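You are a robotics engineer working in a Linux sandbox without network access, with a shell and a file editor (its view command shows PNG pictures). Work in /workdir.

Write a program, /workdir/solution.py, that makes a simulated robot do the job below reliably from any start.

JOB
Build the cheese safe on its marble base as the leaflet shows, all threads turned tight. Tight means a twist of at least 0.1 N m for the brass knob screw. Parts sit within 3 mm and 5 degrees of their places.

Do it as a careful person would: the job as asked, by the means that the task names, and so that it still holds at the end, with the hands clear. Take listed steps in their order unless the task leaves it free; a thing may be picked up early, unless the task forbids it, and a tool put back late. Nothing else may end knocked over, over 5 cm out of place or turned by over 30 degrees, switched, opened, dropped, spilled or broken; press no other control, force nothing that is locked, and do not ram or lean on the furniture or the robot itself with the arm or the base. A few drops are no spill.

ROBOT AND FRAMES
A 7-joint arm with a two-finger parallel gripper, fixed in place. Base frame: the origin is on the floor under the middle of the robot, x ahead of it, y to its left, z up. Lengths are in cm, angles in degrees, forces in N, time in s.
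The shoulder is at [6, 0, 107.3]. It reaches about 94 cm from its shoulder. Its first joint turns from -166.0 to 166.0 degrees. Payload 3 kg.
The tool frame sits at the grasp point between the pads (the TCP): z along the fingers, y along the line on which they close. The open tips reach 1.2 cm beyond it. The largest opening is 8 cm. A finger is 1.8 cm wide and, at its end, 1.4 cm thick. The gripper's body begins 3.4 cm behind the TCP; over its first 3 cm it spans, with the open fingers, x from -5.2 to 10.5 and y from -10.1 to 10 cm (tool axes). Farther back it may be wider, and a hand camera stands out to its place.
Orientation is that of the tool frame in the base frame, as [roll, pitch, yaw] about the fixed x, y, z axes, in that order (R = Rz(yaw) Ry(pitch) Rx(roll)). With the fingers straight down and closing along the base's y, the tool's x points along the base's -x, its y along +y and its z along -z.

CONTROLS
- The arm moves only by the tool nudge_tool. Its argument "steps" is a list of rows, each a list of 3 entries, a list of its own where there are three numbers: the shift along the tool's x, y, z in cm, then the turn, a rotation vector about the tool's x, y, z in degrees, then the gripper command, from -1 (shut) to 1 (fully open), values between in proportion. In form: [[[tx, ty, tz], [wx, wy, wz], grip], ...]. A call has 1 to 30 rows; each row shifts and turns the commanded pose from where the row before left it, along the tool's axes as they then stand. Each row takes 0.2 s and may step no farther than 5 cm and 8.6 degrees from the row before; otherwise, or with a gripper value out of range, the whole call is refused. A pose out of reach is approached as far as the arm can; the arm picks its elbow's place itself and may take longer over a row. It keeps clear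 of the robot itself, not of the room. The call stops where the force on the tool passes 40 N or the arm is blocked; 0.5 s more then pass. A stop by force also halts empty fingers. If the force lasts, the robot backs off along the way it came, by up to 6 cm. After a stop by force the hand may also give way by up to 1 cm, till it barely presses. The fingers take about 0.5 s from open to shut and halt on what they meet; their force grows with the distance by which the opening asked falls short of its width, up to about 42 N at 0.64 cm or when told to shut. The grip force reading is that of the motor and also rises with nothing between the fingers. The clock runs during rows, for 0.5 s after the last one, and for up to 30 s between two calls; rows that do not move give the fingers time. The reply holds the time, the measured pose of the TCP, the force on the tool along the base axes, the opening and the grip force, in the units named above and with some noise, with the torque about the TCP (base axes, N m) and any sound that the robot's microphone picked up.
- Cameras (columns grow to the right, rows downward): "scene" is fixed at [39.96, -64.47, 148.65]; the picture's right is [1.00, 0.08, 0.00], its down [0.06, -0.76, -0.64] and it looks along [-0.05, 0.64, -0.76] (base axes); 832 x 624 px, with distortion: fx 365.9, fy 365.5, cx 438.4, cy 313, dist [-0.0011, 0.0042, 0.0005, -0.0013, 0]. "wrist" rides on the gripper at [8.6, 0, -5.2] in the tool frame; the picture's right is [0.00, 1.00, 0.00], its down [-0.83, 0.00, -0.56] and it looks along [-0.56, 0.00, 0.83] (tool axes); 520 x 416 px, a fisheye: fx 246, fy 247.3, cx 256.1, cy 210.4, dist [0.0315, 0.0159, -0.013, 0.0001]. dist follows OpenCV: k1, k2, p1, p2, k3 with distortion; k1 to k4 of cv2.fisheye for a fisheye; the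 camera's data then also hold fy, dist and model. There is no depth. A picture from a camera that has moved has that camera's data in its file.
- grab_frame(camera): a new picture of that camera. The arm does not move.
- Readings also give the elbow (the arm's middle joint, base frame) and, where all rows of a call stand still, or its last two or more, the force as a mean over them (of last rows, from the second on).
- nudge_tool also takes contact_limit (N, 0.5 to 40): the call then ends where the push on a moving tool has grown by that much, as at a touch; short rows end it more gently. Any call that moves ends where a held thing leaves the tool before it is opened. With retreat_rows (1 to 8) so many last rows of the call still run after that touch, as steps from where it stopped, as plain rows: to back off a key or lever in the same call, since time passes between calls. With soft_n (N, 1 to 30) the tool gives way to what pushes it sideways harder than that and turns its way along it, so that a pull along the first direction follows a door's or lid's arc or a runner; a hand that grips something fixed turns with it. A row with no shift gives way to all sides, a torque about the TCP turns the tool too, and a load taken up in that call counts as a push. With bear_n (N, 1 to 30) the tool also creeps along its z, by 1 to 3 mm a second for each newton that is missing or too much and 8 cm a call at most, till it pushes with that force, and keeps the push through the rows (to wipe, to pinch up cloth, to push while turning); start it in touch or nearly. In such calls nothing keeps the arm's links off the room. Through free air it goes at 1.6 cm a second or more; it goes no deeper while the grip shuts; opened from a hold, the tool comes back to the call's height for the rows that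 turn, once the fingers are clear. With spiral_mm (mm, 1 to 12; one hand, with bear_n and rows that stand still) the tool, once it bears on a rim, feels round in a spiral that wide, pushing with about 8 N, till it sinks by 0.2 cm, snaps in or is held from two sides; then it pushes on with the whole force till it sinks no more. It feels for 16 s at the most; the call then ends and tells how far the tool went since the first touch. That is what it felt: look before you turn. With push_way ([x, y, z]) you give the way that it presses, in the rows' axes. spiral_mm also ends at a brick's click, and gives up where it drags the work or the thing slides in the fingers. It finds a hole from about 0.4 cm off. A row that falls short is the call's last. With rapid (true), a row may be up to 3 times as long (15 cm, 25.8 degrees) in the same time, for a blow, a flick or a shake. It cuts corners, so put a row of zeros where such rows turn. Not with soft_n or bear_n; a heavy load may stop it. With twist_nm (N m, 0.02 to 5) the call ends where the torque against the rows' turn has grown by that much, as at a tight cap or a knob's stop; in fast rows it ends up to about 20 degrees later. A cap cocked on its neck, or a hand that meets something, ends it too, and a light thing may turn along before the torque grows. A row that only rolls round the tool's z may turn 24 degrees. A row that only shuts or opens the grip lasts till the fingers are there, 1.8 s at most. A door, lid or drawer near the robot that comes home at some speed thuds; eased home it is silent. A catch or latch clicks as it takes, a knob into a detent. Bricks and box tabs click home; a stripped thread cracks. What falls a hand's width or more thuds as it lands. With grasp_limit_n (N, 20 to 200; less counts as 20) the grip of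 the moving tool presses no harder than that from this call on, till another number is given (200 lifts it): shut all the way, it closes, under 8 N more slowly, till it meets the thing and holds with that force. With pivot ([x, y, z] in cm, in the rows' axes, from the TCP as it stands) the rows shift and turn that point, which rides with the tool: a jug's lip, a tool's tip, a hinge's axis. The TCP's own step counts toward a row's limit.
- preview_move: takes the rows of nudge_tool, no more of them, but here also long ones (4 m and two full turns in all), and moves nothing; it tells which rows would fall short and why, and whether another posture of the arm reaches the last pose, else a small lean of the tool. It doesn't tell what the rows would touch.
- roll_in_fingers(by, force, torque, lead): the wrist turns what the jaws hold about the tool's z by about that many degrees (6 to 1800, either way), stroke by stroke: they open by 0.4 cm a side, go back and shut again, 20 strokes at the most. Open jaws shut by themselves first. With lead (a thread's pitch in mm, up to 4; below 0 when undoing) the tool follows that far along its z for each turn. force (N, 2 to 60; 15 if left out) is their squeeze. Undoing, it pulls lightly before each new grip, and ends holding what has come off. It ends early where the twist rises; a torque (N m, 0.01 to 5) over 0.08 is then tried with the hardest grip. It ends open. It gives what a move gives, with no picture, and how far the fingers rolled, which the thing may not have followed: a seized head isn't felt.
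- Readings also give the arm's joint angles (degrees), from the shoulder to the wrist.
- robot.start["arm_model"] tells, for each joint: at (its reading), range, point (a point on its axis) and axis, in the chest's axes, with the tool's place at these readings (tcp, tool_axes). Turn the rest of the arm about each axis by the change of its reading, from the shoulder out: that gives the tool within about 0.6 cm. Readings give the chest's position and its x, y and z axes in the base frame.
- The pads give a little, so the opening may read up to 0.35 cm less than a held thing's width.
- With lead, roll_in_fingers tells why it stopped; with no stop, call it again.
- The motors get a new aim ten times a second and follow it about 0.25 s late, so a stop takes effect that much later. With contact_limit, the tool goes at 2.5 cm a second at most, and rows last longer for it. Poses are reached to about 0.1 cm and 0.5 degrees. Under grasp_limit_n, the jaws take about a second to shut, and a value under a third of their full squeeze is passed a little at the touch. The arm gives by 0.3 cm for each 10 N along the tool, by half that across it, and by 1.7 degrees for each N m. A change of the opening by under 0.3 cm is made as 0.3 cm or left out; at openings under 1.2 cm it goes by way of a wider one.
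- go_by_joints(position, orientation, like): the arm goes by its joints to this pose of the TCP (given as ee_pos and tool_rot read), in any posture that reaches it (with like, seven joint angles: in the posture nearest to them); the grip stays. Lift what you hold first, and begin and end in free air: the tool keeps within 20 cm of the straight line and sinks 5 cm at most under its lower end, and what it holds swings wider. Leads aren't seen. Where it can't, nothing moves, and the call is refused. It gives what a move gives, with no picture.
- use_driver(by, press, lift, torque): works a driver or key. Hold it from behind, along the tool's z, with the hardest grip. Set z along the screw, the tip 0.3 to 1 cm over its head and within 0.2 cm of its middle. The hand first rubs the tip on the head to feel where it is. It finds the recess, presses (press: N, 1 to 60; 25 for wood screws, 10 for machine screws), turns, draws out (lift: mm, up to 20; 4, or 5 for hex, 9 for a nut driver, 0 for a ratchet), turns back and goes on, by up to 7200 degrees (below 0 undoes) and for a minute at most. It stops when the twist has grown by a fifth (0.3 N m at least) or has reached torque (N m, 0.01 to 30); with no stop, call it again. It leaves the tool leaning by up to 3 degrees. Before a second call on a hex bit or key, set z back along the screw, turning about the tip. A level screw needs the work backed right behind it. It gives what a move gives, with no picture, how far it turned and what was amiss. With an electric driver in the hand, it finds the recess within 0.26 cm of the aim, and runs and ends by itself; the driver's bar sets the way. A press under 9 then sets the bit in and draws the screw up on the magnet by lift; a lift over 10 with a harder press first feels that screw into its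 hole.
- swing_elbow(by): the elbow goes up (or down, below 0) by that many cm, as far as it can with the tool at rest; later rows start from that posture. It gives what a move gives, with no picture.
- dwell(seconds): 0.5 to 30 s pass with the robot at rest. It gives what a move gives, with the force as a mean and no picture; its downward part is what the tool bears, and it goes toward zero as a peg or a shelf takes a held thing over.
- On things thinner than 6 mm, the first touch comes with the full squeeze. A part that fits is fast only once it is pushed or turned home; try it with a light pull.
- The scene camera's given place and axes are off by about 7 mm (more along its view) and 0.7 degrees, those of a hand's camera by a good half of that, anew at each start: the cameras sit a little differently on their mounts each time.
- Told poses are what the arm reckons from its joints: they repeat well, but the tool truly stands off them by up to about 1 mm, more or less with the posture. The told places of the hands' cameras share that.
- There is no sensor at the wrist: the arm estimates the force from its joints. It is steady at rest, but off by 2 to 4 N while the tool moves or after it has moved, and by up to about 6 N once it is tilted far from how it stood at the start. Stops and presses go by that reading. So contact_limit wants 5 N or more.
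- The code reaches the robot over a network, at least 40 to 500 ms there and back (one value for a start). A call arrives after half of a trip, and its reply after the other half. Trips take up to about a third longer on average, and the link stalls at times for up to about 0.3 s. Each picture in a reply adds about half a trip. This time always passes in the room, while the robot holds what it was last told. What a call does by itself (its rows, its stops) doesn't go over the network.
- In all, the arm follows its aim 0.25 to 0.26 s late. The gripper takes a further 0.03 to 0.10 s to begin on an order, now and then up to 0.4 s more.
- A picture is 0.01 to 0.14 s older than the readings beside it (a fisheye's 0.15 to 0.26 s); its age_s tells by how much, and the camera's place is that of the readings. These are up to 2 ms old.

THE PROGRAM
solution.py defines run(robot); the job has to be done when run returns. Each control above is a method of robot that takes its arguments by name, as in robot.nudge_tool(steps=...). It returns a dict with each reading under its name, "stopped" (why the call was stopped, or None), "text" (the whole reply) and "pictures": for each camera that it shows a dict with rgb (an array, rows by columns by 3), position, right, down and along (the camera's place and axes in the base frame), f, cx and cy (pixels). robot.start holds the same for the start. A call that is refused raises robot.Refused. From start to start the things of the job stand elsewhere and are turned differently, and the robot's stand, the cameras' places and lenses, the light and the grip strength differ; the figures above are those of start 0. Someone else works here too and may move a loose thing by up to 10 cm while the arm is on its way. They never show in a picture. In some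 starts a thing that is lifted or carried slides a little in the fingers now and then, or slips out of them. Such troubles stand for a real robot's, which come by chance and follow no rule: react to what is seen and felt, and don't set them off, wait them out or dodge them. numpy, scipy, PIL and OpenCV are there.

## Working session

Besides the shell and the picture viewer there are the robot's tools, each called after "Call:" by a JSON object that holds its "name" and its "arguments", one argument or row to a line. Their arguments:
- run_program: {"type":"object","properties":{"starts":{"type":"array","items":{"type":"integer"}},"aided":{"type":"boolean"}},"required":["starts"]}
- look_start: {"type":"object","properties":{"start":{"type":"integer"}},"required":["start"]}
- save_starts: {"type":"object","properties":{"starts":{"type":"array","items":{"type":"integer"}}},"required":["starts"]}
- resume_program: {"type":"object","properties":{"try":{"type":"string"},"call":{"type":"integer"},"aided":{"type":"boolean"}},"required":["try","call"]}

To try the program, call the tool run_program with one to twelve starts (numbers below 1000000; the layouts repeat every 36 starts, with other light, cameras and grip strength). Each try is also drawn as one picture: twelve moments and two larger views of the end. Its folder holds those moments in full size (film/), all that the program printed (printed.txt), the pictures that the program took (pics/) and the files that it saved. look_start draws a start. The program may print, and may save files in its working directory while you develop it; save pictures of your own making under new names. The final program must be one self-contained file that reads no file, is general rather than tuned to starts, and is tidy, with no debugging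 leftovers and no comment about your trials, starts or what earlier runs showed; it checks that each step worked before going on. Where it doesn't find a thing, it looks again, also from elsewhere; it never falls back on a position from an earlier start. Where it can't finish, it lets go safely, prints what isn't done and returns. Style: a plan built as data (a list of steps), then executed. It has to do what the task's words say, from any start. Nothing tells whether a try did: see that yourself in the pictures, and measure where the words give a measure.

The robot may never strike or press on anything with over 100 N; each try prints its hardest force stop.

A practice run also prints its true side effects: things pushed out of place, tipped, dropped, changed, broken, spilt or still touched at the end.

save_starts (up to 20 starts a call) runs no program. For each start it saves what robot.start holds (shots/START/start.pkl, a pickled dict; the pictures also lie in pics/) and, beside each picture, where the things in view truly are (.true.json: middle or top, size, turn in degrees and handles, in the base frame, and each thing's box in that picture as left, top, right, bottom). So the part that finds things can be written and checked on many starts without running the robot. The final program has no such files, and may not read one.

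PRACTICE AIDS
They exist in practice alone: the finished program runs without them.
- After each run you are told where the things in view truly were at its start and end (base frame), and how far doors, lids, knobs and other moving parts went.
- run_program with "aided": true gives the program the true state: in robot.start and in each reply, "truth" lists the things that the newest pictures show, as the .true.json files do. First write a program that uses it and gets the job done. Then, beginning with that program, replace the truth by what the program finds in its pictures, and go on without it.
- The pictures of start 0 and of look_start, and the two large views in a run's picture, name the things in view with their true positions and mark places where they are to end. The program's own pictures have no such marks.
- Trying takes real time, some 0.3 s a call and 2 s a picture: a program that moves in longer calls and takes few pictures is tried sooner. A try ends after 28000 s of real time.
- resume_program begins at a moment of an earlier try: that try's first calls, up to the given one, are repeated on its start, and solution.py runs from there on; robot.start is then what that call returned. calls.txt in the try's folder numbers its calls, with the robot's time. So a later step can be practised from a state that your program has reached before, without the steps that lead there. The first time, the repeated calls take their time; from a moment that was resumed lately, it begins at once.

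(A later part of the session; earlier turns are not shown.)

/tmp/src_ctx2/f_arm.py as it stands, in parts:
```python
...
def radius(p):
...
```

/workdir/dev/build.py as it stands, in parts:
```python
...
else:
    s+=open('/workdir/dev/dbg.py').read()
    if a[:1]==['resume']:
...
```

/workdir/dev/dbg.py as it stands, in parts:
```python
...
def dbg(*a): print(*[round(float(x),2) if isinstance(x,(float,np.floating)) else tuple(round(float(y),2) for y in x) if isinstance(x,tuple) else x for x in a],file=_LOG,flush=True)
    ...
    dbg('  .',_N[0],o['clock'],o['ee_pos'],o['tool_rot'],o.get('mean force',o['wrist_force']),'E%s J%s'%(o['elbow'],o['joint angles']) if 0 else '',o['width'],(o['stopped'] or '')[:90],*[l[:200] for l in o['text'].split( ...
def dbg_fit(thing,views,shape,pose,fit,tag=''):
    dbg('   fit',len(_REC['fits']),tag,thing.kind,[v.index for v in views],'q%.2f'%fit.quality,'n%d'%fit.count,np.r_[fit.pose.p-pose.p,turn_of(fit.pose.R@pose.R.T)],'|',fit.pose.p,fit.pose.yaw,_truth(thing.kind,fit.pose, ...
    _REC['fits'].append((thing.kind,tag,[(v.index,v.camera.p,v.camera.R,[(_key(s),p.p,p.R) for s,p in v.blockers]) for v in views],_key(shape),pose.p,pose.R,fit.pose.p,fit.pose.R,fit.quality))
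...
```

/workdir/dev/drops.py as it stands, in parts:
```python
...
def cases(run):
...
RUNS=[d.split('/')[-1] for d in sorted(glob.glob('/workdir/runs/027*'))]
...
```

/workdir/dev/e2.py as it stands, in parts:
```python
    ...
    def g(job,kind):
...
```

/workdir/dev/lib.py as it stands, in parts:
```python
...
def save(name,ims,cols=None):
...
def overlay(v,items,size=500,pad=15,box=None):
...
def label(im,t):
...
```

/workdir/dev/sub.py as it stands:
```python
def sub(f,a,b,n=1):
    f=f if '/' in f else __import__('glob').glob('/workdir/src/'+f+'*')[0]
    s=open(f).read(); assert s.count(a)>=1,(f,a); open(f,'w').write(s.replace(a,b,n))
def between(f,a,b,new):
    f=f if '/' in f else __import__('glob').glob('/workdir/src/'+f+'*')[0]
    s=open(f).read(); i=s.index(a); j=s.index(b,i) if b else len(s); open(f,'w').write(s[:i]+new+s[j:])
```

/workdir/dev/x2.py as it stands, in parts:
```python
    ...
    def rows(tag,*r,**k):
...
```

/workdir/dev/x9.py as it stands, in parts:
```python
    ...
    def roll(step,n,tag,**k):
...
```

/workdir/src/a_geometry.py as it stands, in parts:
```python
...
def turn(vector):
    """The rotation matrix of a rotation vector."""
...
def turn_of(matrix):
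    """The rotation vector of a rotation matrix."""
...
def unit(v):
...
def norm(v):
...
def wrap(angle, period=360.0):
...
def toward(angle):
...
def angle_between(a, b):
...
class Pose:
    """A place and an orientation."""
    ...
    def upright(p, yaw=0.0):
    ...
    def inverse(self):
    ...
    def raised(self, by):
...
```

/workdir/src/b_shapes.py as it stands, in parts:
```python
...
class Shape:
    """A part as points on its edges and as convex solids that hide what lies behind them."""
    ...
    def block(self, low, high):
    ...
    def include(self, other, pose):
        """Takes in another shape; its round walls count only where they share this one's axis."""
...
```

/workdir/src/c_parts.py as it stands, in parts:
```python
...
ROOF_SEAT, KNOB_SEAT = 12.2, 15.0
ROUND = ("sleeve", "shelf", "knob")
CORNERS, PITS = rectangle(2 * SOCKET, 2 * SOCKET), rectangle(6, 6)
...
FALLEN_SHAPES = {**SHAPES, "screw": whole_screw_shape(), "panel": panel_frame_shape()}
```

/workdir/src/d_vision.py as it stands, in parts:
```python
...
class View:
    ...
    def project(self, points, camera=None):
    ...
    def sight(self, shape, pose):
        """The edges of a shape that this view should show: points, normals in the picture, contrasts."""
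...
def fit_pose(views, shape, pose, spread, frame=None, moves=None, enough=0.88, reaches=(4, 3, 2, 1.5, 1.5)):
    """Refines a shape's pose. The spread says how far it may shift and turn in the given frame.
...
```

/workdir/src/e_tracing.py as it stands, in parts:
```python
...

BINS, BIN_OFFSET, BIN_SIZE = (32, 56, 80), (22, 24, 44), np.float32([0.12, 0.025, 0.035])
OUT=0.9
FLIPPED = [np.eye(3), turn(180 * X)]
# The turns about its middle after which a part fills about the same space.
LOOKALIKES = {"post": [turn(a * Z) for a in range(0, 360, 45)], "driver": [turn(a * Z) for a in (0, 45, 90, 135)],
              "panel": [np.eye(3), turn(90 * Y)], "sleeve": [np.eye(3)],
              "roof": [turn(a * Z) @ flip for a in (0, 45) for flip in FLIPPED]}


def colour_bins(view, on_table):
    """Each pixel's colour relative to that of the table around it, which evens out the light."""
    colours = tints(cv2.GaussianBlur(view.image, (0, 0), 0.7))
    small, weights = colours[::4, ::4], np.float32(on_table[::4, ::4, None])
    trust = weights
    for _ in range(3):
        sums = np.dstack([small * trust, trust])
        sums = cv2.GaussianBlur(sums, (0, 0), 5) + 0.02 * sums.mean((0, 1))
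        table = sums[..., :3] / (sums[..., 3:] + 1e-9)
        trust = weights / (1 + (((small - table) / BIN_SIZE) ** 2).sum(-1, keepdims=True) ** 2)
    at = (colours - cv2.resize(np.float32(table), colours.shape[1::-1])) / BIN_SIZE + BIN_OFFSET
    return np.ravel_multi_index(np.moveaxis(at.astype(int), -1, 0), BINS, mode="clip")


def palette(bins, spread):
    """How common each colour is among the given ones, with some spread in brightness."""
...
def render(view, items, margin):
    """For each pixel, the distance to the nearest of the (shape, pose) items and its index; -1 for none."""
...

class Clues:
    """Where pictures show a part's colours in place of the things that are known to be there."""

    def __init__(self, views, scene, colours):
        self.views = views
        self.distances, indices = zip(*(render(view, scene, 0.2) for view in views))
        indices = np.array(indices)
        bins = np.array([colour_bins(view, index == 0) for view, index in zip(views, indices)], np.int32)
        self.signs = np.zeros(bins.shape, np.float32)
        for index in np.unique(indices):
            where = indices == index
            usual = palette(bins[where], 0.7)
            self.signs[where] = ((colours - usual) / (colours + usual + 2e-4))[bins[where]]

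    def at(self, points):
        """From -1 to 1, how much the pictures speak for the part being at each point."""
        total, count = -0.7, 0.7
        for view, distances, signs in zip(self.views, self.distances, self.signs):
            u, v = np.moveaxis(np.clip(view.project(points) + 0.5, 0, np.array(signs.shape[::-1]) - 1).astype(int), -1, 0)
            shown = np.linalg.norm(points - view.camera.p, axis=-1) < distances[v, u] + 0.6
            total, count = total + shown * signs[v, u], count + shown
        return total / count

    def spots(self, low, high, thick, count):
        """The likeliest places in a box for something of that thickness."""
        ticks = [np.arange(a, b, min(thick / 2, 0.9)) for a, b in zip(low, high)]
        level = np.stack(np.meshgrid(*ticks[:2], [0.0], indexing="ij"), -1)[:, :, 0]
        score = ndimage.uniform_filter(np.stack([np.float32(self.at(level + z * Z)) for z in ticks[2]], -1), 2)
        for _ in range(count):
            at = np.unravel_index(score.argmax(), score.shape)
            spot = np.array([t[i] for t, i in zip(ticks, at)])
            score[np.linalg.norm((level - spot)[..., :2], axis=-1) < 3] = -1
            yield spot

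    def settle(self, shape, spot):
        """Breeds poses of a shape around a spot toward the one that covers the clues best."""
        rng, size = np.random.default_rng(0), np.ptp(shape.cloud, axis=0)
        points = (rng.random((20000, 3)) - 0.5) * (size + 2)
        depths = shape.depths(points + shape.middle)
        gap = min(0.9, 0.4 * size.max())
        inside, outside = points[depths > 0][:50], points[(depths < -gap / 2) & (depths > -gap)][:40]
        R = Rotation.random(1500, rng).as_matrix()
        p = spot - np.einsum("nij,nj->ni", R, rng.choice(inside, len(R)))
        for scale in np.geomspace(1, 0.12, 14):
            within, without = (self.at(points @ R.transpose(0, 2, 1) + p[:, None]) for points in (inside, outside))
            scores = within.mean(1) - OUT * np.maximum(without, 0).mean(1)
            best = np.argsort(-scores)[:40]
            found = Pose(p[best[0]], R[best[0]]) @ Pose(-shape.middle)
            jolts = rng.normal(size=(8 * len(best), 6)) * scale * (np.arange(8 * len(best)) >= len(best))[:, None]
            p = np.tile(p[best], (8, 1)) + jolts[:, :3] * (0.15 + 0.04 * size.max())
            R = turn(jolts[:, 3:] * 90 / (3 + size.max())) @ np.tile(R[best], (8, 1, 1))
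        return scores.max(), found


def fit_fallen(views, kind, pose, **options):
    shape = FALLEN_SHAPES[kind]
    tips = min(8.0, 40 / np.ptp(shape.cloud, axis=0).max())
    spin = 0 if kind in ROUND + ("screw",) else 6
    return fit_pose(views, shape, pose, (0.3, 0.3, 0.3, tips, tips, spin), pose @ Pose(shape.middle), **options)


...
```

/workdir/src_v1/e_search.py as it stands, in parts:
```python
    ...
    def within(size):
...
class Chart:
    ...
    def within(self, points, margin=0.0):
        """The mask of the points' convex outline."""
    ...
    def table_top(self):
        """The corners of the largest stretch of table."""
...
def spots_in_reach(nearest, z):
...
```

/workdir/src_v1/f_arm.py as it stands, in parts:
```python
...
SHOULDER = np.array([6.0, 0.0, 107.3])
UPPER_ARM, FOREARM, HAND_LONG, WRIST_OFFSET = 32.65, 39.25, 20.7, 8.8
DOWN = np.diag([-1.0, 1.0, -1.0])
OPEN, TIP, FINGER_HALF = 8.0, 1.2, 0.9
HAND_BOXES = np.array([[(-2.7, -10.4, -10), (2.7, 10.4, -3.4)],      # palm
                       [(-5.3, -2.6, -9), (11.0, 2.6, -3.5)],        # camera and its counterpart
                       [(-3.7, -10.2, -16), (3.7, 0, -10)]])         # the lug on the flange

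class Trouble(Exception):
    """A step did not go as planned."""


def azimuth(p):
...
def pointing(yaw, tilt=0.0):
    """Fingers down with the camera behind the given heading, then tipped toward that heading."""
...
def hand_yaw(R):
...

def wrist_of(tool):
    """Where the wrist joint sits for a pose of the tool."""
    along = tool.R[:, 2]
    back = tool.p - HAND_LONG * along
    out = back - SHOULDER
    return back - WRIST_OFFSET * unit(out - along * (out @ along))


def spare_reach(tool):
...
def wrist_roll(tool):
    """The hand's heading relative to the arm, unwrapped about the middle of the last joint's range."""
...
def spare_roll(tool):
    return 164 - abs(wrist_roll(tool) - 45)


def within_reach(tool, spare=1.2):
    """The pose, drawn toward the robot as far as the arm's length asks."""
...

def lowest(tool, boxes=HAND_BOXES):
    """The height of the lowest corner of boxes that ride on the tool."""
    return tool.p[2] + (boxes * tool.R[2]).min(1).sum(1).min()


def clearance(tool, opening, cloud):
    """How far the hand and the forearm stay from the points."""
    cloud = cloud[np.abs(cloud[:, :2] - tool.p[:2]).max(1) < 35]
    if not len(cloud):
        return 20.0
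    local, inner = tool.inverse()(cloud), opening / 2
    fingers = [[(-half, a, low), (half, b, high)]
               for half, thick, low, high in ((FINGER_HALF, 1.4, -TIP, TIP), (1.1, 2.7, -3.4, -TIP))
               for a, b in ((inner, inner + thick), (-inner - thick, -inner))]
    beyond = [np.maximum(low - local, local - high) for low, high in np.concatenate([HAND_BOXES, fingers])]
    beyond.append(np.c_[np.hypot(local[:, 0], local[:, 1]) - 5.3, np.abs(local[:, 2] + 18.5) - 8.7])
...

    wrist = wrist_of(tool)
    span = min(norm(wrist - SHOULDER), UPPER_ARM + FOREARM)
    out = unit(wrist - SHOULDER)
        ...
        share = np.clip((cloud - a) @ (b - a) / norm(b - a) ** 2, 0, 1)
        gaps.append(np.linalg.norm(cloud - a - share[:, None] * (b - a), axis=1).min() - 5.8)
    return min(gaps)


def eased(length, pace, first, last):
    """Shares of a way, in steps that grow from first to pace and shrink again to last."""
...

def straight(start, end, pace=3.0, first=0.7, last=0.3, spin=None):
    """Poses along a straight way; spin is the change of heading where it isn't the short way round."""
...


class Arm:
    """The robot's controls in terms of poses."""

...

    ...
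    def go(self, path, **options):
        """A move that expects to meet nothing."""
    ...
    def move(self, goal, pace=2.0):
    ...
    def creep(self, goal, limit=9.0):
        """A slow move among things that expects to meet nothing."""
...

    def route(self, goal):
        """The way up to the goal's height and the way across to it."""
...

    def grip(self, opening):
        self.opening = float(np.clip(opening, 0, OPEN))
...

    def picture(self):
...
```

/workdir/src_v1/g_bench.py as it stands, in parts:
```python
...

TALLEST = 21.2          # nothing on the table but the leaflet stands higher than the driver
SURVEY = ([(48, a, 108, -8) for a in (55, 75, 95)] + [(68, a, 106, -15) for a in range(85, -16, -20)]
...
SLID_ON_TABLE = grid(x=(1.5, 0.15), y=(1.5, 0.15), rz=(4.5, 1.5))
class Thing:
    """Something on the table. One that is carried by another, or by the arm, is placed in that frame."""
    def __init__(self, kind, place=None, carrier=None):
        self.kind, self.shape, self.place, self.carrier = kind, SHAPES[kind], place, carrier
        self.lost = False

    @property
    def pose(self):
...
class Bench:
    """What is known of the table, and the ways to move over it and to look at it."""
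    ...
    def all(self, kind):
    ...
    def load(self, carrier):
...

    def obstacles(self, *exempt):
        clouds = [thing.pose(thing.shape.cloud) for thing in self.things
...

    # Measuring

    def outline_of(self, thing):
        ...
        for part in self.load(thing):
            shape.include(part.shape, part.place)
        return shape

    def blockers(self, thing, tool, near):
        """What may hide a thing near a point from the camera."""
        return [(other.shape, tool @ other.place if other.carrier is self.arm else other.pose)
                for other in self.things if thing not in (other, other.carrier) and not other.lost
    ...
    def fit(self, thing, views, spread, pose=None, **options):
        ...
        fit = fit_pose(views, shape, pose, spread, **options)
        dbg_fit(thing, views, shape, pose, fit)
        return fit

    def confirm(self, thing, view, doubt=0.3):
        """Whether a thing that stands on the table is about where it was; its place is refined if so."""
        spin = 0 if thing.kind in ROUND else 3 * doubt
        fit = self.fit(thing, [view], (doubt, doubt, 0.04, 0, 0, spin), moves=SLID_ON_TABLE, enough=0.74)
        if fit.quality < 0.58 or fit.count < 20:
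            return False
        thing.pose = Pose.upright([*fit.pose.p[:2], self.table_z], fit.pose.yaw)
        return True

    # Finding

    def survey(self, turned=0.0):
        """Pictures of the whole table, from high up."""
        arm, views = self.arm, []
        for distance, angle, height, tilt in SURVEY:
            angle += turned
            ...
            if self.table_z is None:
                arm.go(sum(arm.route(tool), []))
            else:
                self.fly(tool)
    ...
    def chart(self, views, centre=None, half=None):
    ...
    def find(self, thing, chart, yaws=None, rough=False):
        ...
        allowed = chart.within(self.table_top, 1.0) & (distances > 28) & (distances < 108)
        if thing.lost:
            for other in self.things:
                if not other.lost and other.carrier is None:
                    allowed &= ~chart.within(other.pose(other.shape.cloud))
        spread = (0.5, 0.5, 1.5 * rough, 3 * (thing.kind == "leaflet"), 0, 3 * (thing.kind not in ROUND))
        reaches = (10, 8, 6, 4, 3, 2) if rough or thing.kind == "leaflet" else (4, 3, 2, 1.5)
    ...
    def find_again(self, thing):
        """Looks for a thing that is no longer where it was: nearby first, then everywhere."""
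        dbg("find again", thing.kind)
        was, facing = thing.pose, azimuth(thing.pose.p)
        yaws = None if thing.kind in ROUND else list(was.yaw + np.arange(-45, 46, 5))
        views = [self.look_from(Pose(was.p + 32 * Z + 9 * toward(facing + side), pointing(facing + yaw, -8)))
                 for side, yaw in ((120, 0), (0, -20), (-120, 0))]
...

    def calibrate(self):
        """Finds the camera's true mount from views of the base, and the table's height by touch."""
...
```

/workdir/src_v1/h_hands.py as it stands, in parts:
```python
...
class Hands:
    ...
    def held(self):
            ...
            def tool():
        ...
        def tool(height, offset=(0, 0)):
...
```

View /workdir/view/found.png

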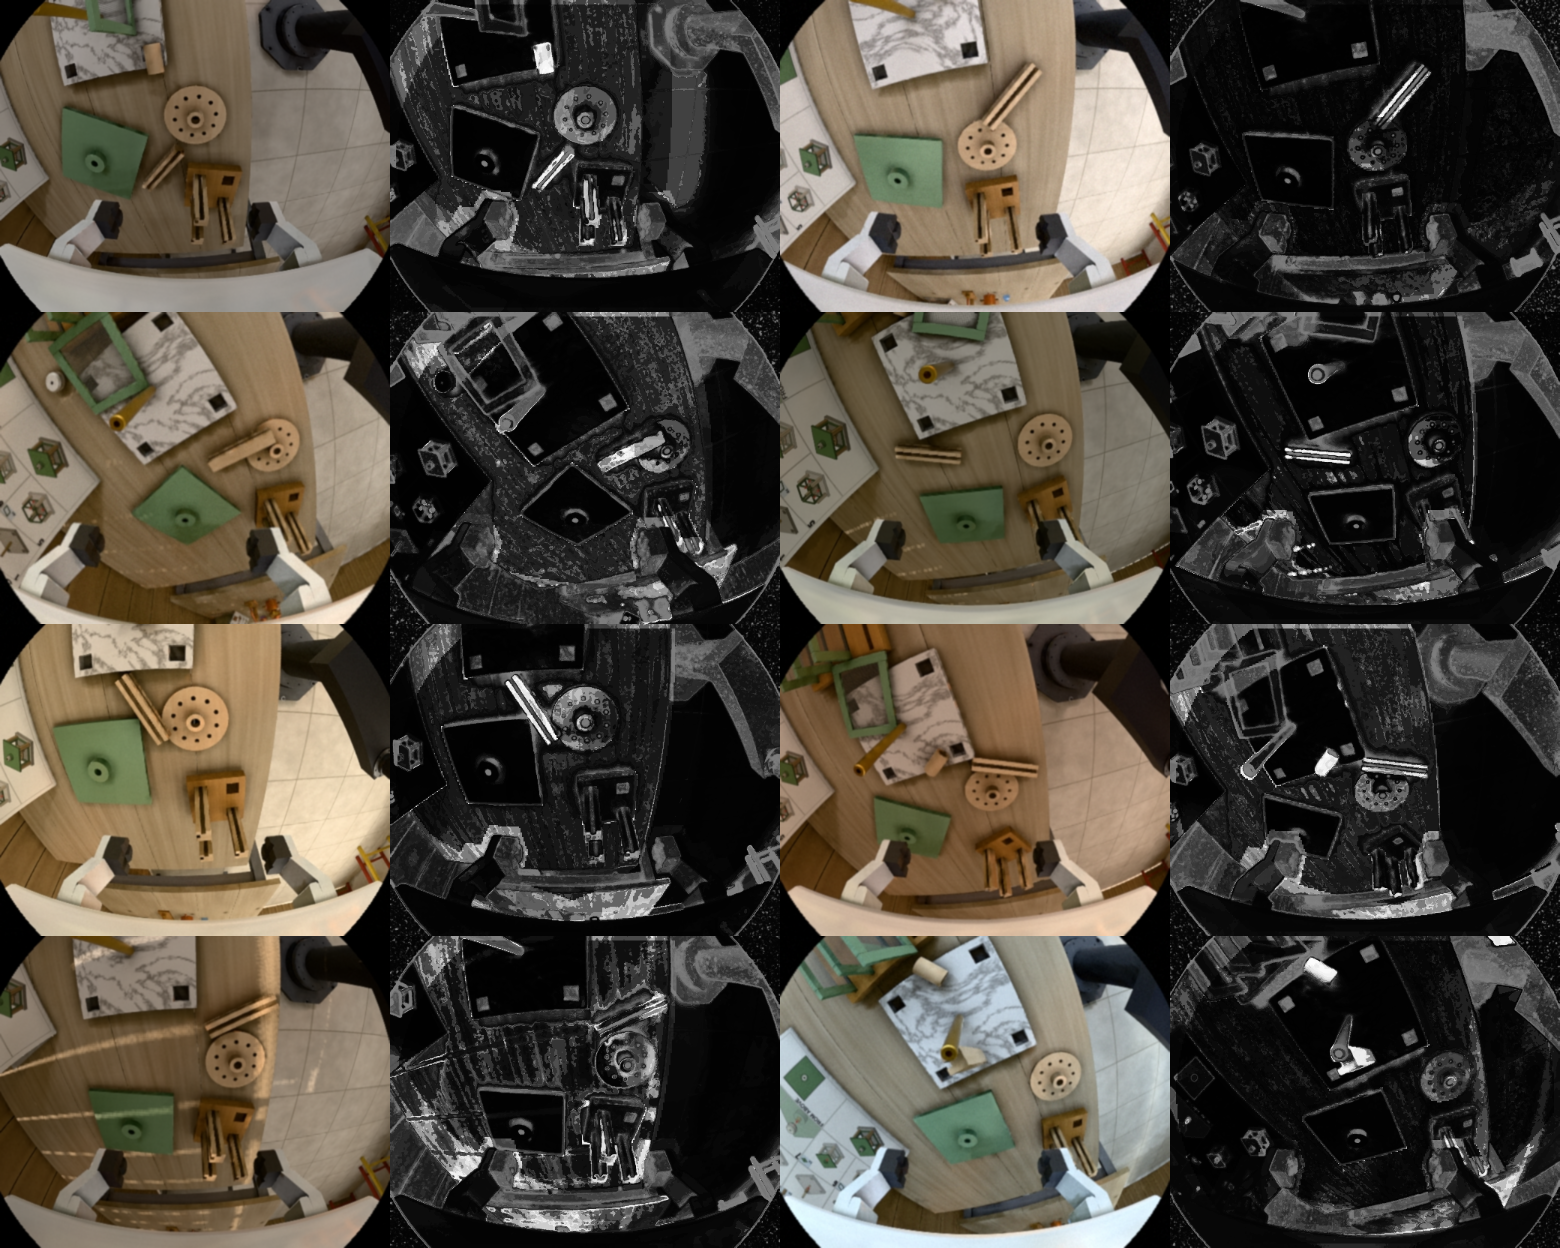

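```bash
cd /workdir
python3 - <<'E'
exec(open('/workdir/dev/sub.py').read())
# ---------------- arm
between('f_arm','HAND_BOXES =','class Trouble','''HAND_BOXES = np.array([[(-2.4, -10.4, -10), (2.4, 10.4, -3.4)],      # palm
                       [(0, -1.5, -10), (10.5, 1.5, -4.8)],          # camera
                       [(-5.3, -3.0, -10), (0, 3.0, -4.5)],          # its counterpart
                       [(-3.7, -10.2, -16), (3.7, 0, -10)]])         # the lug on the flange


''')
sub('f_arm','''def wrist_of(tool):''','''def tilt_of(tool):
    return angle_between(tool.R[:, 2], -Z)


def wrist_of(tool):''')
sub('f_arm','return 164 - abs(wrist_roll(tool) - 45)','return 164 - abs(wrist_roll(tool) - 45) - 0.6 * max(0.0, tilt_of(tool) - 15)')
between('f_arm','def lowest(','    wrist = wrist_of(tool)','''def finger_boxes(opening):
    inner = opening / 2
    return np.array([[(-half, a, low), (half, b, high)]
                     for half, thick, low, high in ((FINGER_HALF, 1.4, -TIP, TIP), (1.1, 2.7, -3.4, -TIP))
                     for a, b in ((inner, inner + thick), (-inner - thick, -inner))])


def hand_cloud(opening):
    hand = Shape()
    for low, high in np.concatenate([HAND_BOXES, finger_boxes(opening)]):
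        hand.block(low, high)
    return hand.cloud


def room_over(tool, opening, level):
    """How far the hand and the wrist stay over a level. The fingers' gap counts fourfold."""
    body, fingers = (tool.p[2] + (boxes * tool.R[2]).min(1).sum(1).min() - level
                     for boxes in (HAND_BOXES, finger_boxes(opening)))
    return min(body, 4 * fingers, wrist_of(tool)[2] - LINK_RADIUS - 1 - level)


def clearance(tool, opening, cloud):
    """How far the hand and the forearm stay from the points. The fingers' gap counts fourfold."""
    cloud = cloud[np.abs(cloud[:, :2] - tool.p[:2]).max(1) < 35]
    if not len(cloud):
        return 20.0
    local = tool.inverse()(cloud)

    def gap(beyond):
        return (np.linalg.norm(np.maximum(beyond, 0), axis=1) + np.minimum(beyond.max(1), 0)).min(initial=20)

    close = local[np.abs(local).max(1) < 9]
    gaps = [gap(np.maximum(low - local, local - high)) for low, high in HAND_BOXES]
    gaps += [4 * gap(np.maximum(low - close, close - high)) for low, high in finger_boxes(opening)]
    gaps.append(gap(np.c_[np.hypot(local[:, 0], local[:, 1]) - 5.3, np.abs(local[:, 2] + 18.5) - 8.7]))

''')
sub('f_arm','.min() - 5.8)','.min() - LINK_RADIUS)')
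sub('f_arm','UPPER_ARM, FOREARM, HAND_LONG, WRIST_OFFSET = 32.65, 39.25, 20.7, 8.8','UPPER_ARM, FOREARM, HAND_LONG, WRIST_OFFSET, LINK_RADIUS = 32.65, 39.25, 20.7, 8.8, 5.8')
between('f_arm','def straight(','class Arm','''def station_of(pose):
    """A pose of the tool as numbers that can be blended: its place, its heading and its tilt."""
    yaw = hand_yaw(pose.R)
    return np.r_[pose.p, yaw, turn_of(pointing(yaw).T @ pose.R)]


def pose_at(station):
    return Pose(station[:3], pointing(station[3]) @ turn(station[4:]))


def through(stations, pace):
    """Poses along the way through the stations, at most a pace apart, with a soft start and end."""
    legs = np.diff(stations, axis=0)
    turns = np.abs(legs[:, 3]) + np.linalg.norm(legs[:, 4:], axis=1)
    marks = np.r_[0, np.cumsum(np.maximum(np.linalg.norm(legs[:, :3], axis=1), turns * pace / 7.5) + 1e-6)]
    stops = marks[-1] * eased(marks[-1], pace, min(0.7, pace), min(0.3, pace))
    return [pose_at(station) for station in np.array([np.interp(stops, marks, c) for c in np.transpose(stations)]).T]


def straight(start, end, pace):
    a, b = station_of(start), station_of(end)
    b[3] = a[3] + wrap(b[3] - a[3])
    return through([a, b], pace)


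''')
between('f_arm','    def route(','    def grip(','''    def stations_to(self, goal):
        """The present station and the goal's, turned the way round that the last joint can go."""
        a, b = station_of(self.aim), station_of(goal)
        rolled = wrap(wrist_roll(self.aim) + self.last_joint) - self.last_joint
        b[3] = a[3] + wrist_roll(goal) + azimuth(goal.p) - rolled - azimuth(self.aim.p)
        return a, b

    def lift(self, by, limit=15.0):
        self.creep(within_reach(self.aim.raised(by), 0.3), limit)

''')
# ---------------- tracing
between('e_tr','BINS, BIN_OFFSET','def colour_bins','''BINS, BIN_OFFSET, BIN_SIZE = (32, 56, 80), (22, 24, 44), np.float32([0.12, 0.025, 0.035])
UPSIDE_DOWN = turn(180 * unit(X + Y))
# The turns about its middle after which a part fills about the same space.
LOOKALIKES = {"post": [turn(a * Z) for a in range(0, 360, 45)], "driver": [turn(a * Z) for a in range(0, 180, 45)],
              "panel": [np.eye(3), turn(90 * Y)], "sleeve": [np.eye(3)],
              "knob": [np.eye(3), UPSIDE_DOWN] + [turn(90 * toward(a)) for a in range(0, 360, 60)],
              "roof": [np.eye(3), UPSIDE_DOWN, turn(45 * Z)]}


''')
between('e_tr','class Clues','    def spots','''class Clues:
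    """Where pictures show a part's colours in place of what is known to be there. The scene's first item is the table."""

    def __init__(self, views, scene, colours):
        self.views = views
        self.distances, indices = zip(*(render(view, scene, 0.2) for view in views))
        indices = np.array(indices)
        bins = np.array([colour_bins(view, index == 0) for view, index in zip(views, indices)], np.int32)
        signs = np.zeros(bins.shape, np.float32)
        for index in np.unique(indices):
            where = indices == index
            signs[where] = ((colours / (colours + palette(bins[where], 0.7) + 2e-4)) ** 2)[bins[where]]
        self.signs = [(sign + cv2.morphologyEx(sign, cv2.MORPH_CLOSE, np.ones((7, 7)))) / 2 for sign in signs]

    def at(self, points):
        """From 0 to 1, how much the pictures speak for the part being at each point."""
        total, count = 0, 0.5
        for view, distances, signs in zip(self.views, self.distances, self.signs):
            u, v = np.clip(view.project(points) + 0.5, 0, np.array(signs.shape[::-1]) - 1).astype(int).T
            shown = np.linalg.norm(points - view.camera.p, axis=-1) < distances[v, u].T + 0.6
            total, count = total + shown * signs[v, u].T, count + shown
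        return total / count

''')
sub('e_tr','within.mean(1) - OUT * np.maximum(without, 0).mean(1)','within.mean(1) - 0.7 * without.mean(1)')
between('e_tr','def fit_fallen',None,'''def turned_about_middle(shape, pose, R):
    return pose @ Pose(shape.middle - R @ shape.middle, R)


def fit_fallen(views, kind, pose, doubt=1.0):
    """Refines the pose of a part that may lie anyhow."""
    shape = FALLEN_SHAPES[kind]
    tips = min(8.0, 40 / np.ptp(shape.cloud, axis=0).max())
    spread = doubt * np.array([0.4, 0.4, 0.4, tips, tips, 0 if kind in ROUND + ("screw",) else 6])
    fit = fit_pose(views, shape, pose, spread, pose @ Pose(shape.middle), reaches=(7, 5, 4, 3, 2, 1.5, 1.5)[-3 - round(4 * doubt):])
    dbg_fit(kind, views, shape, pose, fit, "fallen")
    return fit


def fit_lookalikes(views, kind, pose):
    """Of the poses that fill about the same space, the one whose edges fit best."""
    return max((fit_fallen(views, kind, turned_about_middle(FALLEN_SHAPES[kind], pose, R))
                for R in LOOKALIKES.get(kind, [np.eye(3), UPSIDE_DOWN])), key=lambda fit: fit.quality)
''')
# ---------------- bench
sub('g_b','TALLEST = 21.2          # nothing on the table but the leaflet stands higher than the driver','''CRUISE = 24.7           # the empty hand's height over the table, clear of all but the leaflet
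HEADROOM, SIDEROOM = 3.0, 2.5''')
sub('g_b','''        self.lost = False

''','''        self.lost = False       # its place is unknown
        self.fallen = False     # it may lie anyhow and on anything
        self.colours = None

''')
between('g_b','    def obstacles(','    # Measuring','''    def standing(self, *exempt):
        """The things whose places are known, but for what the hand holds."""
        return [thing for thing in self.things
                if thing not in exempt and thing.carrier is not self.arm and not thing.lost]

    def obstacles(self, *exempt):
        return np.vstack([thing.pose(thing.shape.cloud) for thing in self.standing(*exempt)] + [np.zeros((0, 3))])

    def from_edge(self, point):
        """How far inside the table's outline a point lies."""
        return cv2.pointPolygonTest(np.float32(self.table_top), (float(point[0]), float(point[1])), True)

    def free_spots(self, part):
        """Places on the table with room around them, the handiest first."""
        spots = spots_in_reach(50, self.table_z)
        rooms = cKDTree(self.obstacles(part)[:, :2]).query(spots[:, :2])[0]
        merits = np.array([min(room, 12, 1.5 * self.from_edge(spot)) - 0.04 * norm(spot - part.pose.p)
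                           - 0.5 * max(0.0, norm(spot - SHOULDER) - 80) for spot, room in zip(spots, rooms)])
        merits[rooms < np.abs(part.shape.cloud[:, :2]).max() * 1.42 + 1] = -99
        for _ in range(5):
            spot = spots[merits.argmax()]
            merits[np.linalg.norm(spots - spot, axis=1) < 7] -= 50
            yield spot

    # Moving

    def relief(self):
        """A function that gives the height of what stands at or beside places."""
        cloud, size = self.obstacles(), round(4 * SIDEROOM) + 1

        def cells(places):
            return tuple(np.moveaxis(np.clip(2 * places[..., :2] + 150, 0, 399).astype(int), -1, 0))

        heights = np.full((400, 400), self.table_z, np.float32)
        np.maximum.at(heights, cells(cloud), cloud[:, 2])
        heights = cv2.dilate(heights, cv2.getStructuringElement(cv2.MORPH_ELLIPSE, (size, size)))
        return lambda places: heights[cells(places)]

    def way_to(self, goal, low):
        """Stations that lead over everything to above the goal. A low way keeps a fall short."""
        arm, relief, shares = self.arm, self.relief(), np.linspace(0, 1, 40)[:, None]
        start, end = arm.stations_to(goal)
        line = start + shares * (end - start)
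        least = np.r_[np.zeros(len(line) - 1), end[2]] if low else np.maximum(line[:, 2], self.table_z + CRUISE)
        body = np.vstack([hand_cloud(arm.width)] + [held.place(held.shape.cloud) for held in self.load(arm)])
        bodies = np.array([body @ pose_at(station).R.T for station in line])
        across = unit(np.cross(Z, end[:3] - start[:3]))

        def bent(first, second):
            way = line.copy()
            way[:, :3] += 3 * shares * (1 - shares) * ((1 - shares) * first + shares * second) * across
            needed = (relief(bodies + way[:, None, :3]) + HEADROOM - bodies[..., 2]).max(1)
            way[:, 2] = ndimage.grey_closing(np.maximum(needed, least), 5)
            return way

        def risk(way):
            falls = way[:, 2] + bodies[..., 2].min(1) - self.table_z
            exposure = [1 + 0.25 * fall + 0.7 * max(0.0, 8 - self.from_edge(p)) + max(0.0, norm(p - SHOULDER) - 82)
                        for fall, p in zip(falls, way[:, :3])]
            return np.linalg.norm(np.diff(way[:, :3], axis=0, prepend=[start[:3]]), axis=1) @ exposure

        bends = range(-24, 25, 12) if self.load(arm) else [0]
        way = min((bent(first, second) for first in bends for second in bends), key=risk)
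        tall = self.obstacles()
        tall = tall[tall[:, 2] > self.table_z + 10]
        for station in way:
            station[2] += next((extra for extra in range(0, 12, 2) if clearance(
                within_reach(pose_at(station).raised(extra)), arm.width, tall) > 1.5), 12)
        stairs = np.repeat(way, 2, axis=0)
        stairs[1:-1, 2] = np.repeat(np.maximum(way[1:, 2], way[:-1, 2]), 2)
        return [start, *stairs]

    def fly(self, goal, low=False):
        """Goes over everything to above the goal, as near as the arm reaches at that height."""
        arm, loaded = self.arm, bool(self.load(self.arm))
        spare = min(1.2, max(0.3, min(spare_reach(arm.aim), spare_reach(goal))))
        path = [within_reach(pose, spare) for pose in through(self.way_to(goal, low or loaded), 2 if loaded else 3.5)]
        arm.go(path)
        if arm.aim.gap(path[-1])[0] > 0.3 or arm.aim.gap(path[-1])[1] > 1:
            arm.move(path[-1])

    def look_from(self, tool, low=False):
        self.fly(tool, low)
        return self.arm.picture()

''')
sub('g_b','''            shape.include(part.shape, part.place)
        return shape''','''            shape.include(part.shape, part.place)
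        if any(part.kind == "roof" for part in self.load(thing)):
            shape.rows = shape.rows[shape.rows[:, 2] > ROOF_SEAT + 1]
            shape.walls = [(z[z > KNOB_SEAT], radius[z > KNOB_SEAT], slope[z > KNOB_SEAT], *rest)
                           for z, radius, slope, *rest in shape.walls]
        return shape''')
sub('g_b','dbg_fit(thing, views','dbg_fit(thing.kind, views')
between('g_b','    def confirm(','    # Finding','''    def confirm(self, thing, view, doubt=0.3):
        """Whether a thing that stands on the table is about where it was; its place is refined if so."""
        if thing.fallen:
            view.blockers = self.blockers(thing, view.tool, thing.pose.p)
            fit = fit_fallen([view], thing.kind, thing.pose, 0.15)
            return fit.quality > 0.3 or fit.count < 20
        spin = 0 if thing.kind in ROUND else 3 * doubt
        fit = self.fit(thing, [view], (doubt, doubt, 0.04, 0, 0, spin), moves=SLID_ON_TABLE,
                       enough=0.74 if doubt > 0.25 else 0.6)
        if fit.quality < 0.58 or fit.count < 20:
            return False
        thing.pose = Pose.upright([*fit.pose.p[:2], self.table_z], fit.pose.yaw)
        return True

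''')
sub('g_b','''                arm.go(sum(arm.route(tool), []))
''','''                start, end = arm.stations_to(tool)
                arm.go(through([start, np.r_[start[:2], end[2], start[3:]], end], 3.5))
''')
sub('g_b','''        if thing.lost:
            for other in self.things:
                if not other.lost and other.carrier is None:
                    allowed &= ~chart.within(other.pose(other.shape.cloud))
''','''        for other in self.standing(thing) if thing.lost else ():
            if other.carrier is None:
                allowed &= ~chart.within(other.pose(other.shape.cloud))
''')
sub('g_b','''        dbg("find again", thing.kind)
''','''        dbg("find again", thing.kind)
        if thing.fallen:
            return self.trace(thing)
''')
sub('g_b','''    def calibrate(self):''','''    # Tracing a fallen part

    def scene(self, *exempt):
        """The table and what stands on it, as (shape, pose)."""
        corners = np.c_[self.table_top, np.full(len(self.table_top), self.table_z - 0.2)]
        sides = np.cross(unit(np.roll(corners, -1, 0) - corners), Z)
        table = Shape()
        table.cloud = corners
        table.solids = [(np.vstack([sides, Z, -Z]), np.r_[(sides * corners).sum(1), corners[0, 2], 3 - corners[0, 2]])]
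        return [(table, Pose())] + [(thing.shape, thing.pose) for thing in self.standing(*exempt)]

    def learn_colours(self, part, views):
        """Notes a part's colours, to know it again. Of beech, only the lit faces differ from the table."""
        scene, bins = self.scene(part) + [(FALLEN_SHAPES[part.kind], part.pose)], []
        for view in views:
            indices = render(view, scene, -0.08)[1]
            bins.append(colour_bins(view, indices == 0)[indices == len(scene) - 1])
        bins = np.sort(np.concatenate(bins))
        part.colours = palette(bins[int(0.7 * len(bins)):] if part.kind in BEECH else bins, 1.5)

    def guesses(self, part, views, low, high, count):
        """How a part may lie in a box, as (colour score, fit), the likeliest first."""
        shape, scene, found = FALLEN_SHAPES[part.kind], self.scene(part), []
        clues = Clues(views, scene, part.colours)
        thick = max(1.0, np.ptp(shape.cloud, axis=0).min())
        settled = [clues.settle(shape, spot) for spot in clues.spots(low, high, thick, count)]
        for score, pose in sorted(settled, key=lambda entry: -entry[0]):
            if len(found) < 3 and all(norm(pose(shape.middle) - fit.pose(shape.middle)) > 1.5 for _, fit in found):
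                near = sorted(views, key=lambda view: norm(view.camera.p - pose.p))[:5]
                for view in near:
                    view.blockers = scene[1:]
                found.append((score, fit_lookalikes(near, part.kind, pose)))
        dbg("guesses", part.kind, [(round(float(s), 2), round(f.quality, 2), f.pose(shape.middle)) for s, f in found])
        return sorted(found, key=lambda entry: -entry[0] - entry[1].quality)

    def views_round(self, point, low=False):
        facing = azimuth(point)
        return [self.look_from(Pose(point - 3 * toward(facing + yaw), pointing(facing + yaw)), low)
                for yaw in ((-65, 45, 155) if low else (195, 120, 45, -30, -105))]

    def examine(self, part, far_views=()):
        """Looks closely at a fallen part from all round; tells whether it is there."""
        shape = FALLEN_SHAPES[part.kind]
        middle, size = part.pose(shape.middle), np.ptp(shape.cloud, axis=0).max()
        views = self.views_round(middle + (5 + 0.3 * size) * Z, low=True) + list(far_views)
        score, fit = self.guesses(part, views, middle - size / 3 - 0.6, middle + size / 3 + 0.6, 2)[0]
        part.pose = Pose.upright(fit.pose.p, fit.pose.yaw) if fit.pose.lean < 4 else fit.pose
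        return score > 0.1 and score + fit.quality > 0.75

    def trace(self, part):
        """Finds a part however it lies: near where it was last known to be, or else anywhere on the table."""
        self.arm.grip(OPEN)
        fell = np.r_[part.pose.p[:2], self.table_z + 0.3]
        part.carrier, part.place, part.lost, part.fallen = None, Pose(fell), True, True
        views = self.views_round(fell)
        for low, high in ((fell[:2] - 22, fell[:2] + 22), (self.table_top.min(0), self.table_top.max(0))):
            for score, fit in self.guesses(part, views, [*low, fell[2]], [*high, fell[2] + 19], 7):
                if score > 0.08 and norm(fit.pose.p - SHOULDER) < 100:
                    part.place, part.lost = fit.pose, False
                    if self.examine(part, views[:5:2]):
                        return
                    part.place, part.lost = Pose(fell), True
            if len(views) == 5:
                views += self.survey()
        raise Trouble(f"the {part.kind} was not found again")

    # Calibrating

    def calibrate(self):''')
sub('c_p','ROUND = ("sleeve", "shelf", "knob")','ROUND, BEECH = ("sleeve", "shelf", "knob"), ("sleeve", "shelf", "post")')
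sub('dev/dbg.py',"def dbg_fit(thing,views,shape,pose,fit,tag=''):","def dbg_fit(kind,views,shape,pose,fit,tag=''):")
sub('dev/dbg.py','thing.kind','kind',9)
E
cat > dev/t_find.py <<'E'
exec(open('/workdir/dev/drops.py').read())
import time
ims=[]; kinds=sys.argv[1].split(',')
for r in RUNS:
    R,C=cases(r); known={}
    for k,c in C.items():
        st=c['step']; b=Bench('arm'); b.table_z,b.table_tint,b.table_top=st['table']; tz=b.table_z
        T=[Thing(kk,Pose(*p)) for kk,p,_ in st['things']]
        for t,(_,_,cc) in zip(T,st['things']): t.carrier=None if cc is None or cc<0 else T[cc]
        b.things=T
        for t in T:
            if t.carrier is None and t.kind in known: t.lost=known[t.kind] is None; t.place=known[t.kind] or t.place
        known[k]=None
        if not c['truth'] or c['truth']['centre'][2]<70: continue
        cache=f'/tmp/found_{r}_{k}.pkl'
        if k not in kinds:
            if glob.glob(cache): known[k]=Pose(*pickle.load(open(cache,'rb')))
            continue
        part=[t for t in T if t.kind==k and t.carrier is None][0]; t0=time.time()
        V=[R.view(j) for j in c['idx']]; i,p,Rm=c['portrait']; sh=FALLEN_SHAPES[k]; f=c['fell'].p
        part.place=Pose(p,Rm); b.learn_colours(part,[R.view(i-1),R.view(i)])
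        G=b.guesses(part,V,(f[0]-22,f[1]-22,tz+.3),(f[0]+22,f[1]+22,tz+19),7); fit=G[0][1]
        E=[norm(g.pose(sh.middle)-c['truth']['centre']) for _,g in G]
        if min(E)<1.5: known[k]=G[int(np.argmin(E))][1].pose; pickle.dump((known[k].p,known[k].R),open(cache,'wb'))
        print(r[9:],k,' | '.join('%.2f q%.2f e%.1f'%(s,g.quality,e) for (s,g),e in zip(G,E)),'tilt %.0f/%d'%(fit.pose.lean,c['truth']['tilt']),'t %.0f'%(time.time()-t0))
        v=max(V,key=lambda v:len(v.sight(sh,fit.pose)[0]))
        ims+=[label(overlay(v,[(sh,fit.pose)],230),r[9:])]
save('found',ims,8)
E
python3 dev/t_find.py panel,sleeve,post,knob,screw,driver,shelf | sort -k2,2
```

```text
13 driver 0.34 q0.41 e5.8 | 0.33 q0.36 e4.2 | 0.30 q0.37 e6.9 tilt 146/164 t 4
16 driver 0.22 q0.60 e0.8 | 0.24 q0.51 e7.7 | 0.31 q0.43 e4.6 tilt 81/0 t 4
22 driver 0.31 q0.36 e4.8 | 0.26 q0.37 e2.3 | 0.21 q0.37 e10.9 tilt 161/96 t 7
25 driver 0.34 q0.43 e5.9 | 0.35 q0.40 e4.1 | 0.33 q0.36 e7.3 tilt 48/158 t 6
28 driver 0.31 q0.43 e5.1 | 0.26 q0.43 e4.4 | 0.26 q0.42 e4.9 tilt 47/43 t 5
3 driver 0.21 q0.52 e1.2 | 0.24 q0.44 e8.8 | 0.22 q0.34 e6.5 tilt 140/101 t 4
8 driver 0.19 q0.50 e4.1 | 0.19 q0.37 e6.6 | 0.22 q0.33 e11.6 tilt 15/135 t 4
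13 knob 0.41 q0.77 e0.1 | 0.35 q0.38 e33.0 | 0.41 q0.21 e23.3 tilt 0/0 t 5
16 knob 0.33 q0.38 e34.0 | 0.29 q0.39 e20.1 | 0.28 q0.40 e35.7 tilt 78/180 t 5
19 knob 0.50 q0.73 e0.0 | 0.36 q0.45 e31.5 | 0.31 q0.29 e23.0 tilt 14/13 t 8
25 knob 0.51 q0.83 e0.1 | 0.28 q0.34 e28.5 | 0.25 q0.36 e24.0 tilt 2/2 t 8
3 knob 0.37 q0.46 e10.7 | 0.35 q0.39 e8.3 | 0.32 q0.41 e1.2 tilt 119/0 t 5
13 panel 0.40 q0.46 e0.2 | 0.20 q0.10 e5.0 | 0.17 q0.09 e8.7 tilt 90/90 t 5
16 panel 0.42 q0.44 e0.1 | 0.24 q0.13 e5.6 | 0.19 q0.12 e6.0 tilt 0/0 t 4
19 panel 0.35 q0.66 e0.1 | 0.25 q0.14 e8.1 tilt 90/90 t 5
22 panel 0.52 q0.72 e0.1 tilt 88/92 t 5
25 panel 0.60 q0.73 e0.1 | 0.36 q0.71 e0.1 | 0.38 q0.18 e3.4 tilt 89/90 t 6
28 panel 0.45 q0.71 e0.1 | 0.37 q0.14 e5.2 | 0.29 q0.13 e6.1 tilt 89/90 t 6
3 panel 0.36 q0.51 e0.1 | 0.23 q0.23 e8.9 | 0.22 q0.05 e30.5 tilt 152/28 t 4
8 panel 0.41 q0.57 e0.1 | 0.31 q0.23 e2.5 | 0.30 q0.20 e2.9 tilt 160/20 t 4
13 post 0.46 q0.77 e0.2 | 0.27 q0.40 e7.9 | 0.20 q0.36 e15.3 tilt 90/90 t 7
16 post 0.35 q0.77 e0.1 | 0.23 q0.44 e5.2 | 0.11 q0.47 e14.1 tilt 87/93 t 7
19 post 0.32 q0.57 e0.4 | 0.26 q0.61 e26.5 | 0.31 q0.48 e3.3 tilt 99/86 t 8
22 post 0.38 q0.75 e35.7 | 0.51 q0.60 e0.4 | 0.38 q0.71 e38.5 tilt 109/90 t 6
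25 post 0.46 q0.73 e0.2 | 0.47 q0.68 e0.6 | 0.29 q0.35 e41.3 tilt 92/92 t 8
28 post 0.28 q0.86 e0.1 | 0.30 q0.44 e31.6 | 0.30 q0.40 e34.0 tilt 90/90 t 7
3 post 0.42 q0.52 e37.6 | 0.34 q0.44 e3.2 | 0.32 q0.35 e38.2 tilt 113/90 t 6
8 post 0.25 q0.48 e27.3 | 0.24 q0.43 e3.0 | 0.22 q0.41 e1.1 tilt 65/26 t 7
16 screw 0.45 q0.68 e0.7 | 0.32 q0.58 e20.2 | 0.31 q0.00 e15.4 tilt 171/77 t 5
19 screw 0.62 q0.60 e0.3 | 0.32 q0.74 e8.9 | 0.40 q0.61 e19.2 tilt 23/0 t 5
22 screw 0.56 q0.62 e0.4 | 0.30 q0.64 e11.2 | 0.45 q0.45 e21.0 tilt 157/72 t 4
25 screw 0.52 q0.81 e0.2 | 0.39 q0.63 e14.8 | 0.34 q0.00 e23.1 tilt 177/180 t 5
28 screw 0.56 q0.68 e0.8 | 0.40 q0.64 e22.8 | 0.31 q0.40 e12.5 tilt 161/0 t 4
13 shelf 0.31 q0.89 e0.2 | 0.30 q0.33 e5.6 | 0.31 q0.26 e4.3 tilt 166/169 t 3
16 shelf 0.24 q0.50 e4.1 | 0.24 q0.45 e4.2 | 0.26 q0.42 e2.3 tilt 123/0 t 4
22 shelf 0.30 q0.98 e0.0 | 0.29 q0.40 e2.8 | 0.31 q0.30 e3.9 tilt 0/0 t 5
25 shelf 0.30 q0.98 e0.1 | 0.29 q0.41 e3.9 | 0.30 q0.38 e3.7 tilt 0/0 t 5
28 shelf 0.39 q0.55 e35.7 | 0.41 q0.48 e36.1 | 0.30 q0.35 e4.3 tilt 161/17 t 4
3 shelf 0.37 q0.34 e34.2 | 0.30 q0.38 e25.7 | 0.25 q0.35 e8.1 tilt 156/19 t 3
8 shelf 0.29 q0.40 e33.7 | 0.19 q0.49 e34.3 | 0.19 q0.43 e22.2 tilt 20/25 t 3
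13 sleeve 0.65 q0.81 e0.2 | 0.28 q0.36 e24.3 | 0.17 q0.36 e22.5 tilt 90/91 t 4
16 sleeve 0.76 q0.79 e0.1 | 0.16 q0.48 e30.0 | 0.18 q0.42 e20.4 tilt 91/90 t 3
22 sleeve 0.22 q0.64 e34.3 | 0.26 q0.37 e0.8 | 0.22 q0.29 e18.1 tilt 73/90 t 5
25 sleeve 0.60 q0.80 e0.1 | 0.23 q0.50 e32.3 | 0.18 q0.39 e22.3 tilt 90/90 t 5
28 sleeve 0.66 q0.77 e0.0 | 0.34 q0.59 e27.0 | 0.31 q0.36 e29.7 tilt 91/90 t 5
8 sleeve 0.69 q0.81 e0.2 | 0.39 q0.53 e36.2 | 0.36 q0.51 e32.8 tilt 91/91 t 3
```

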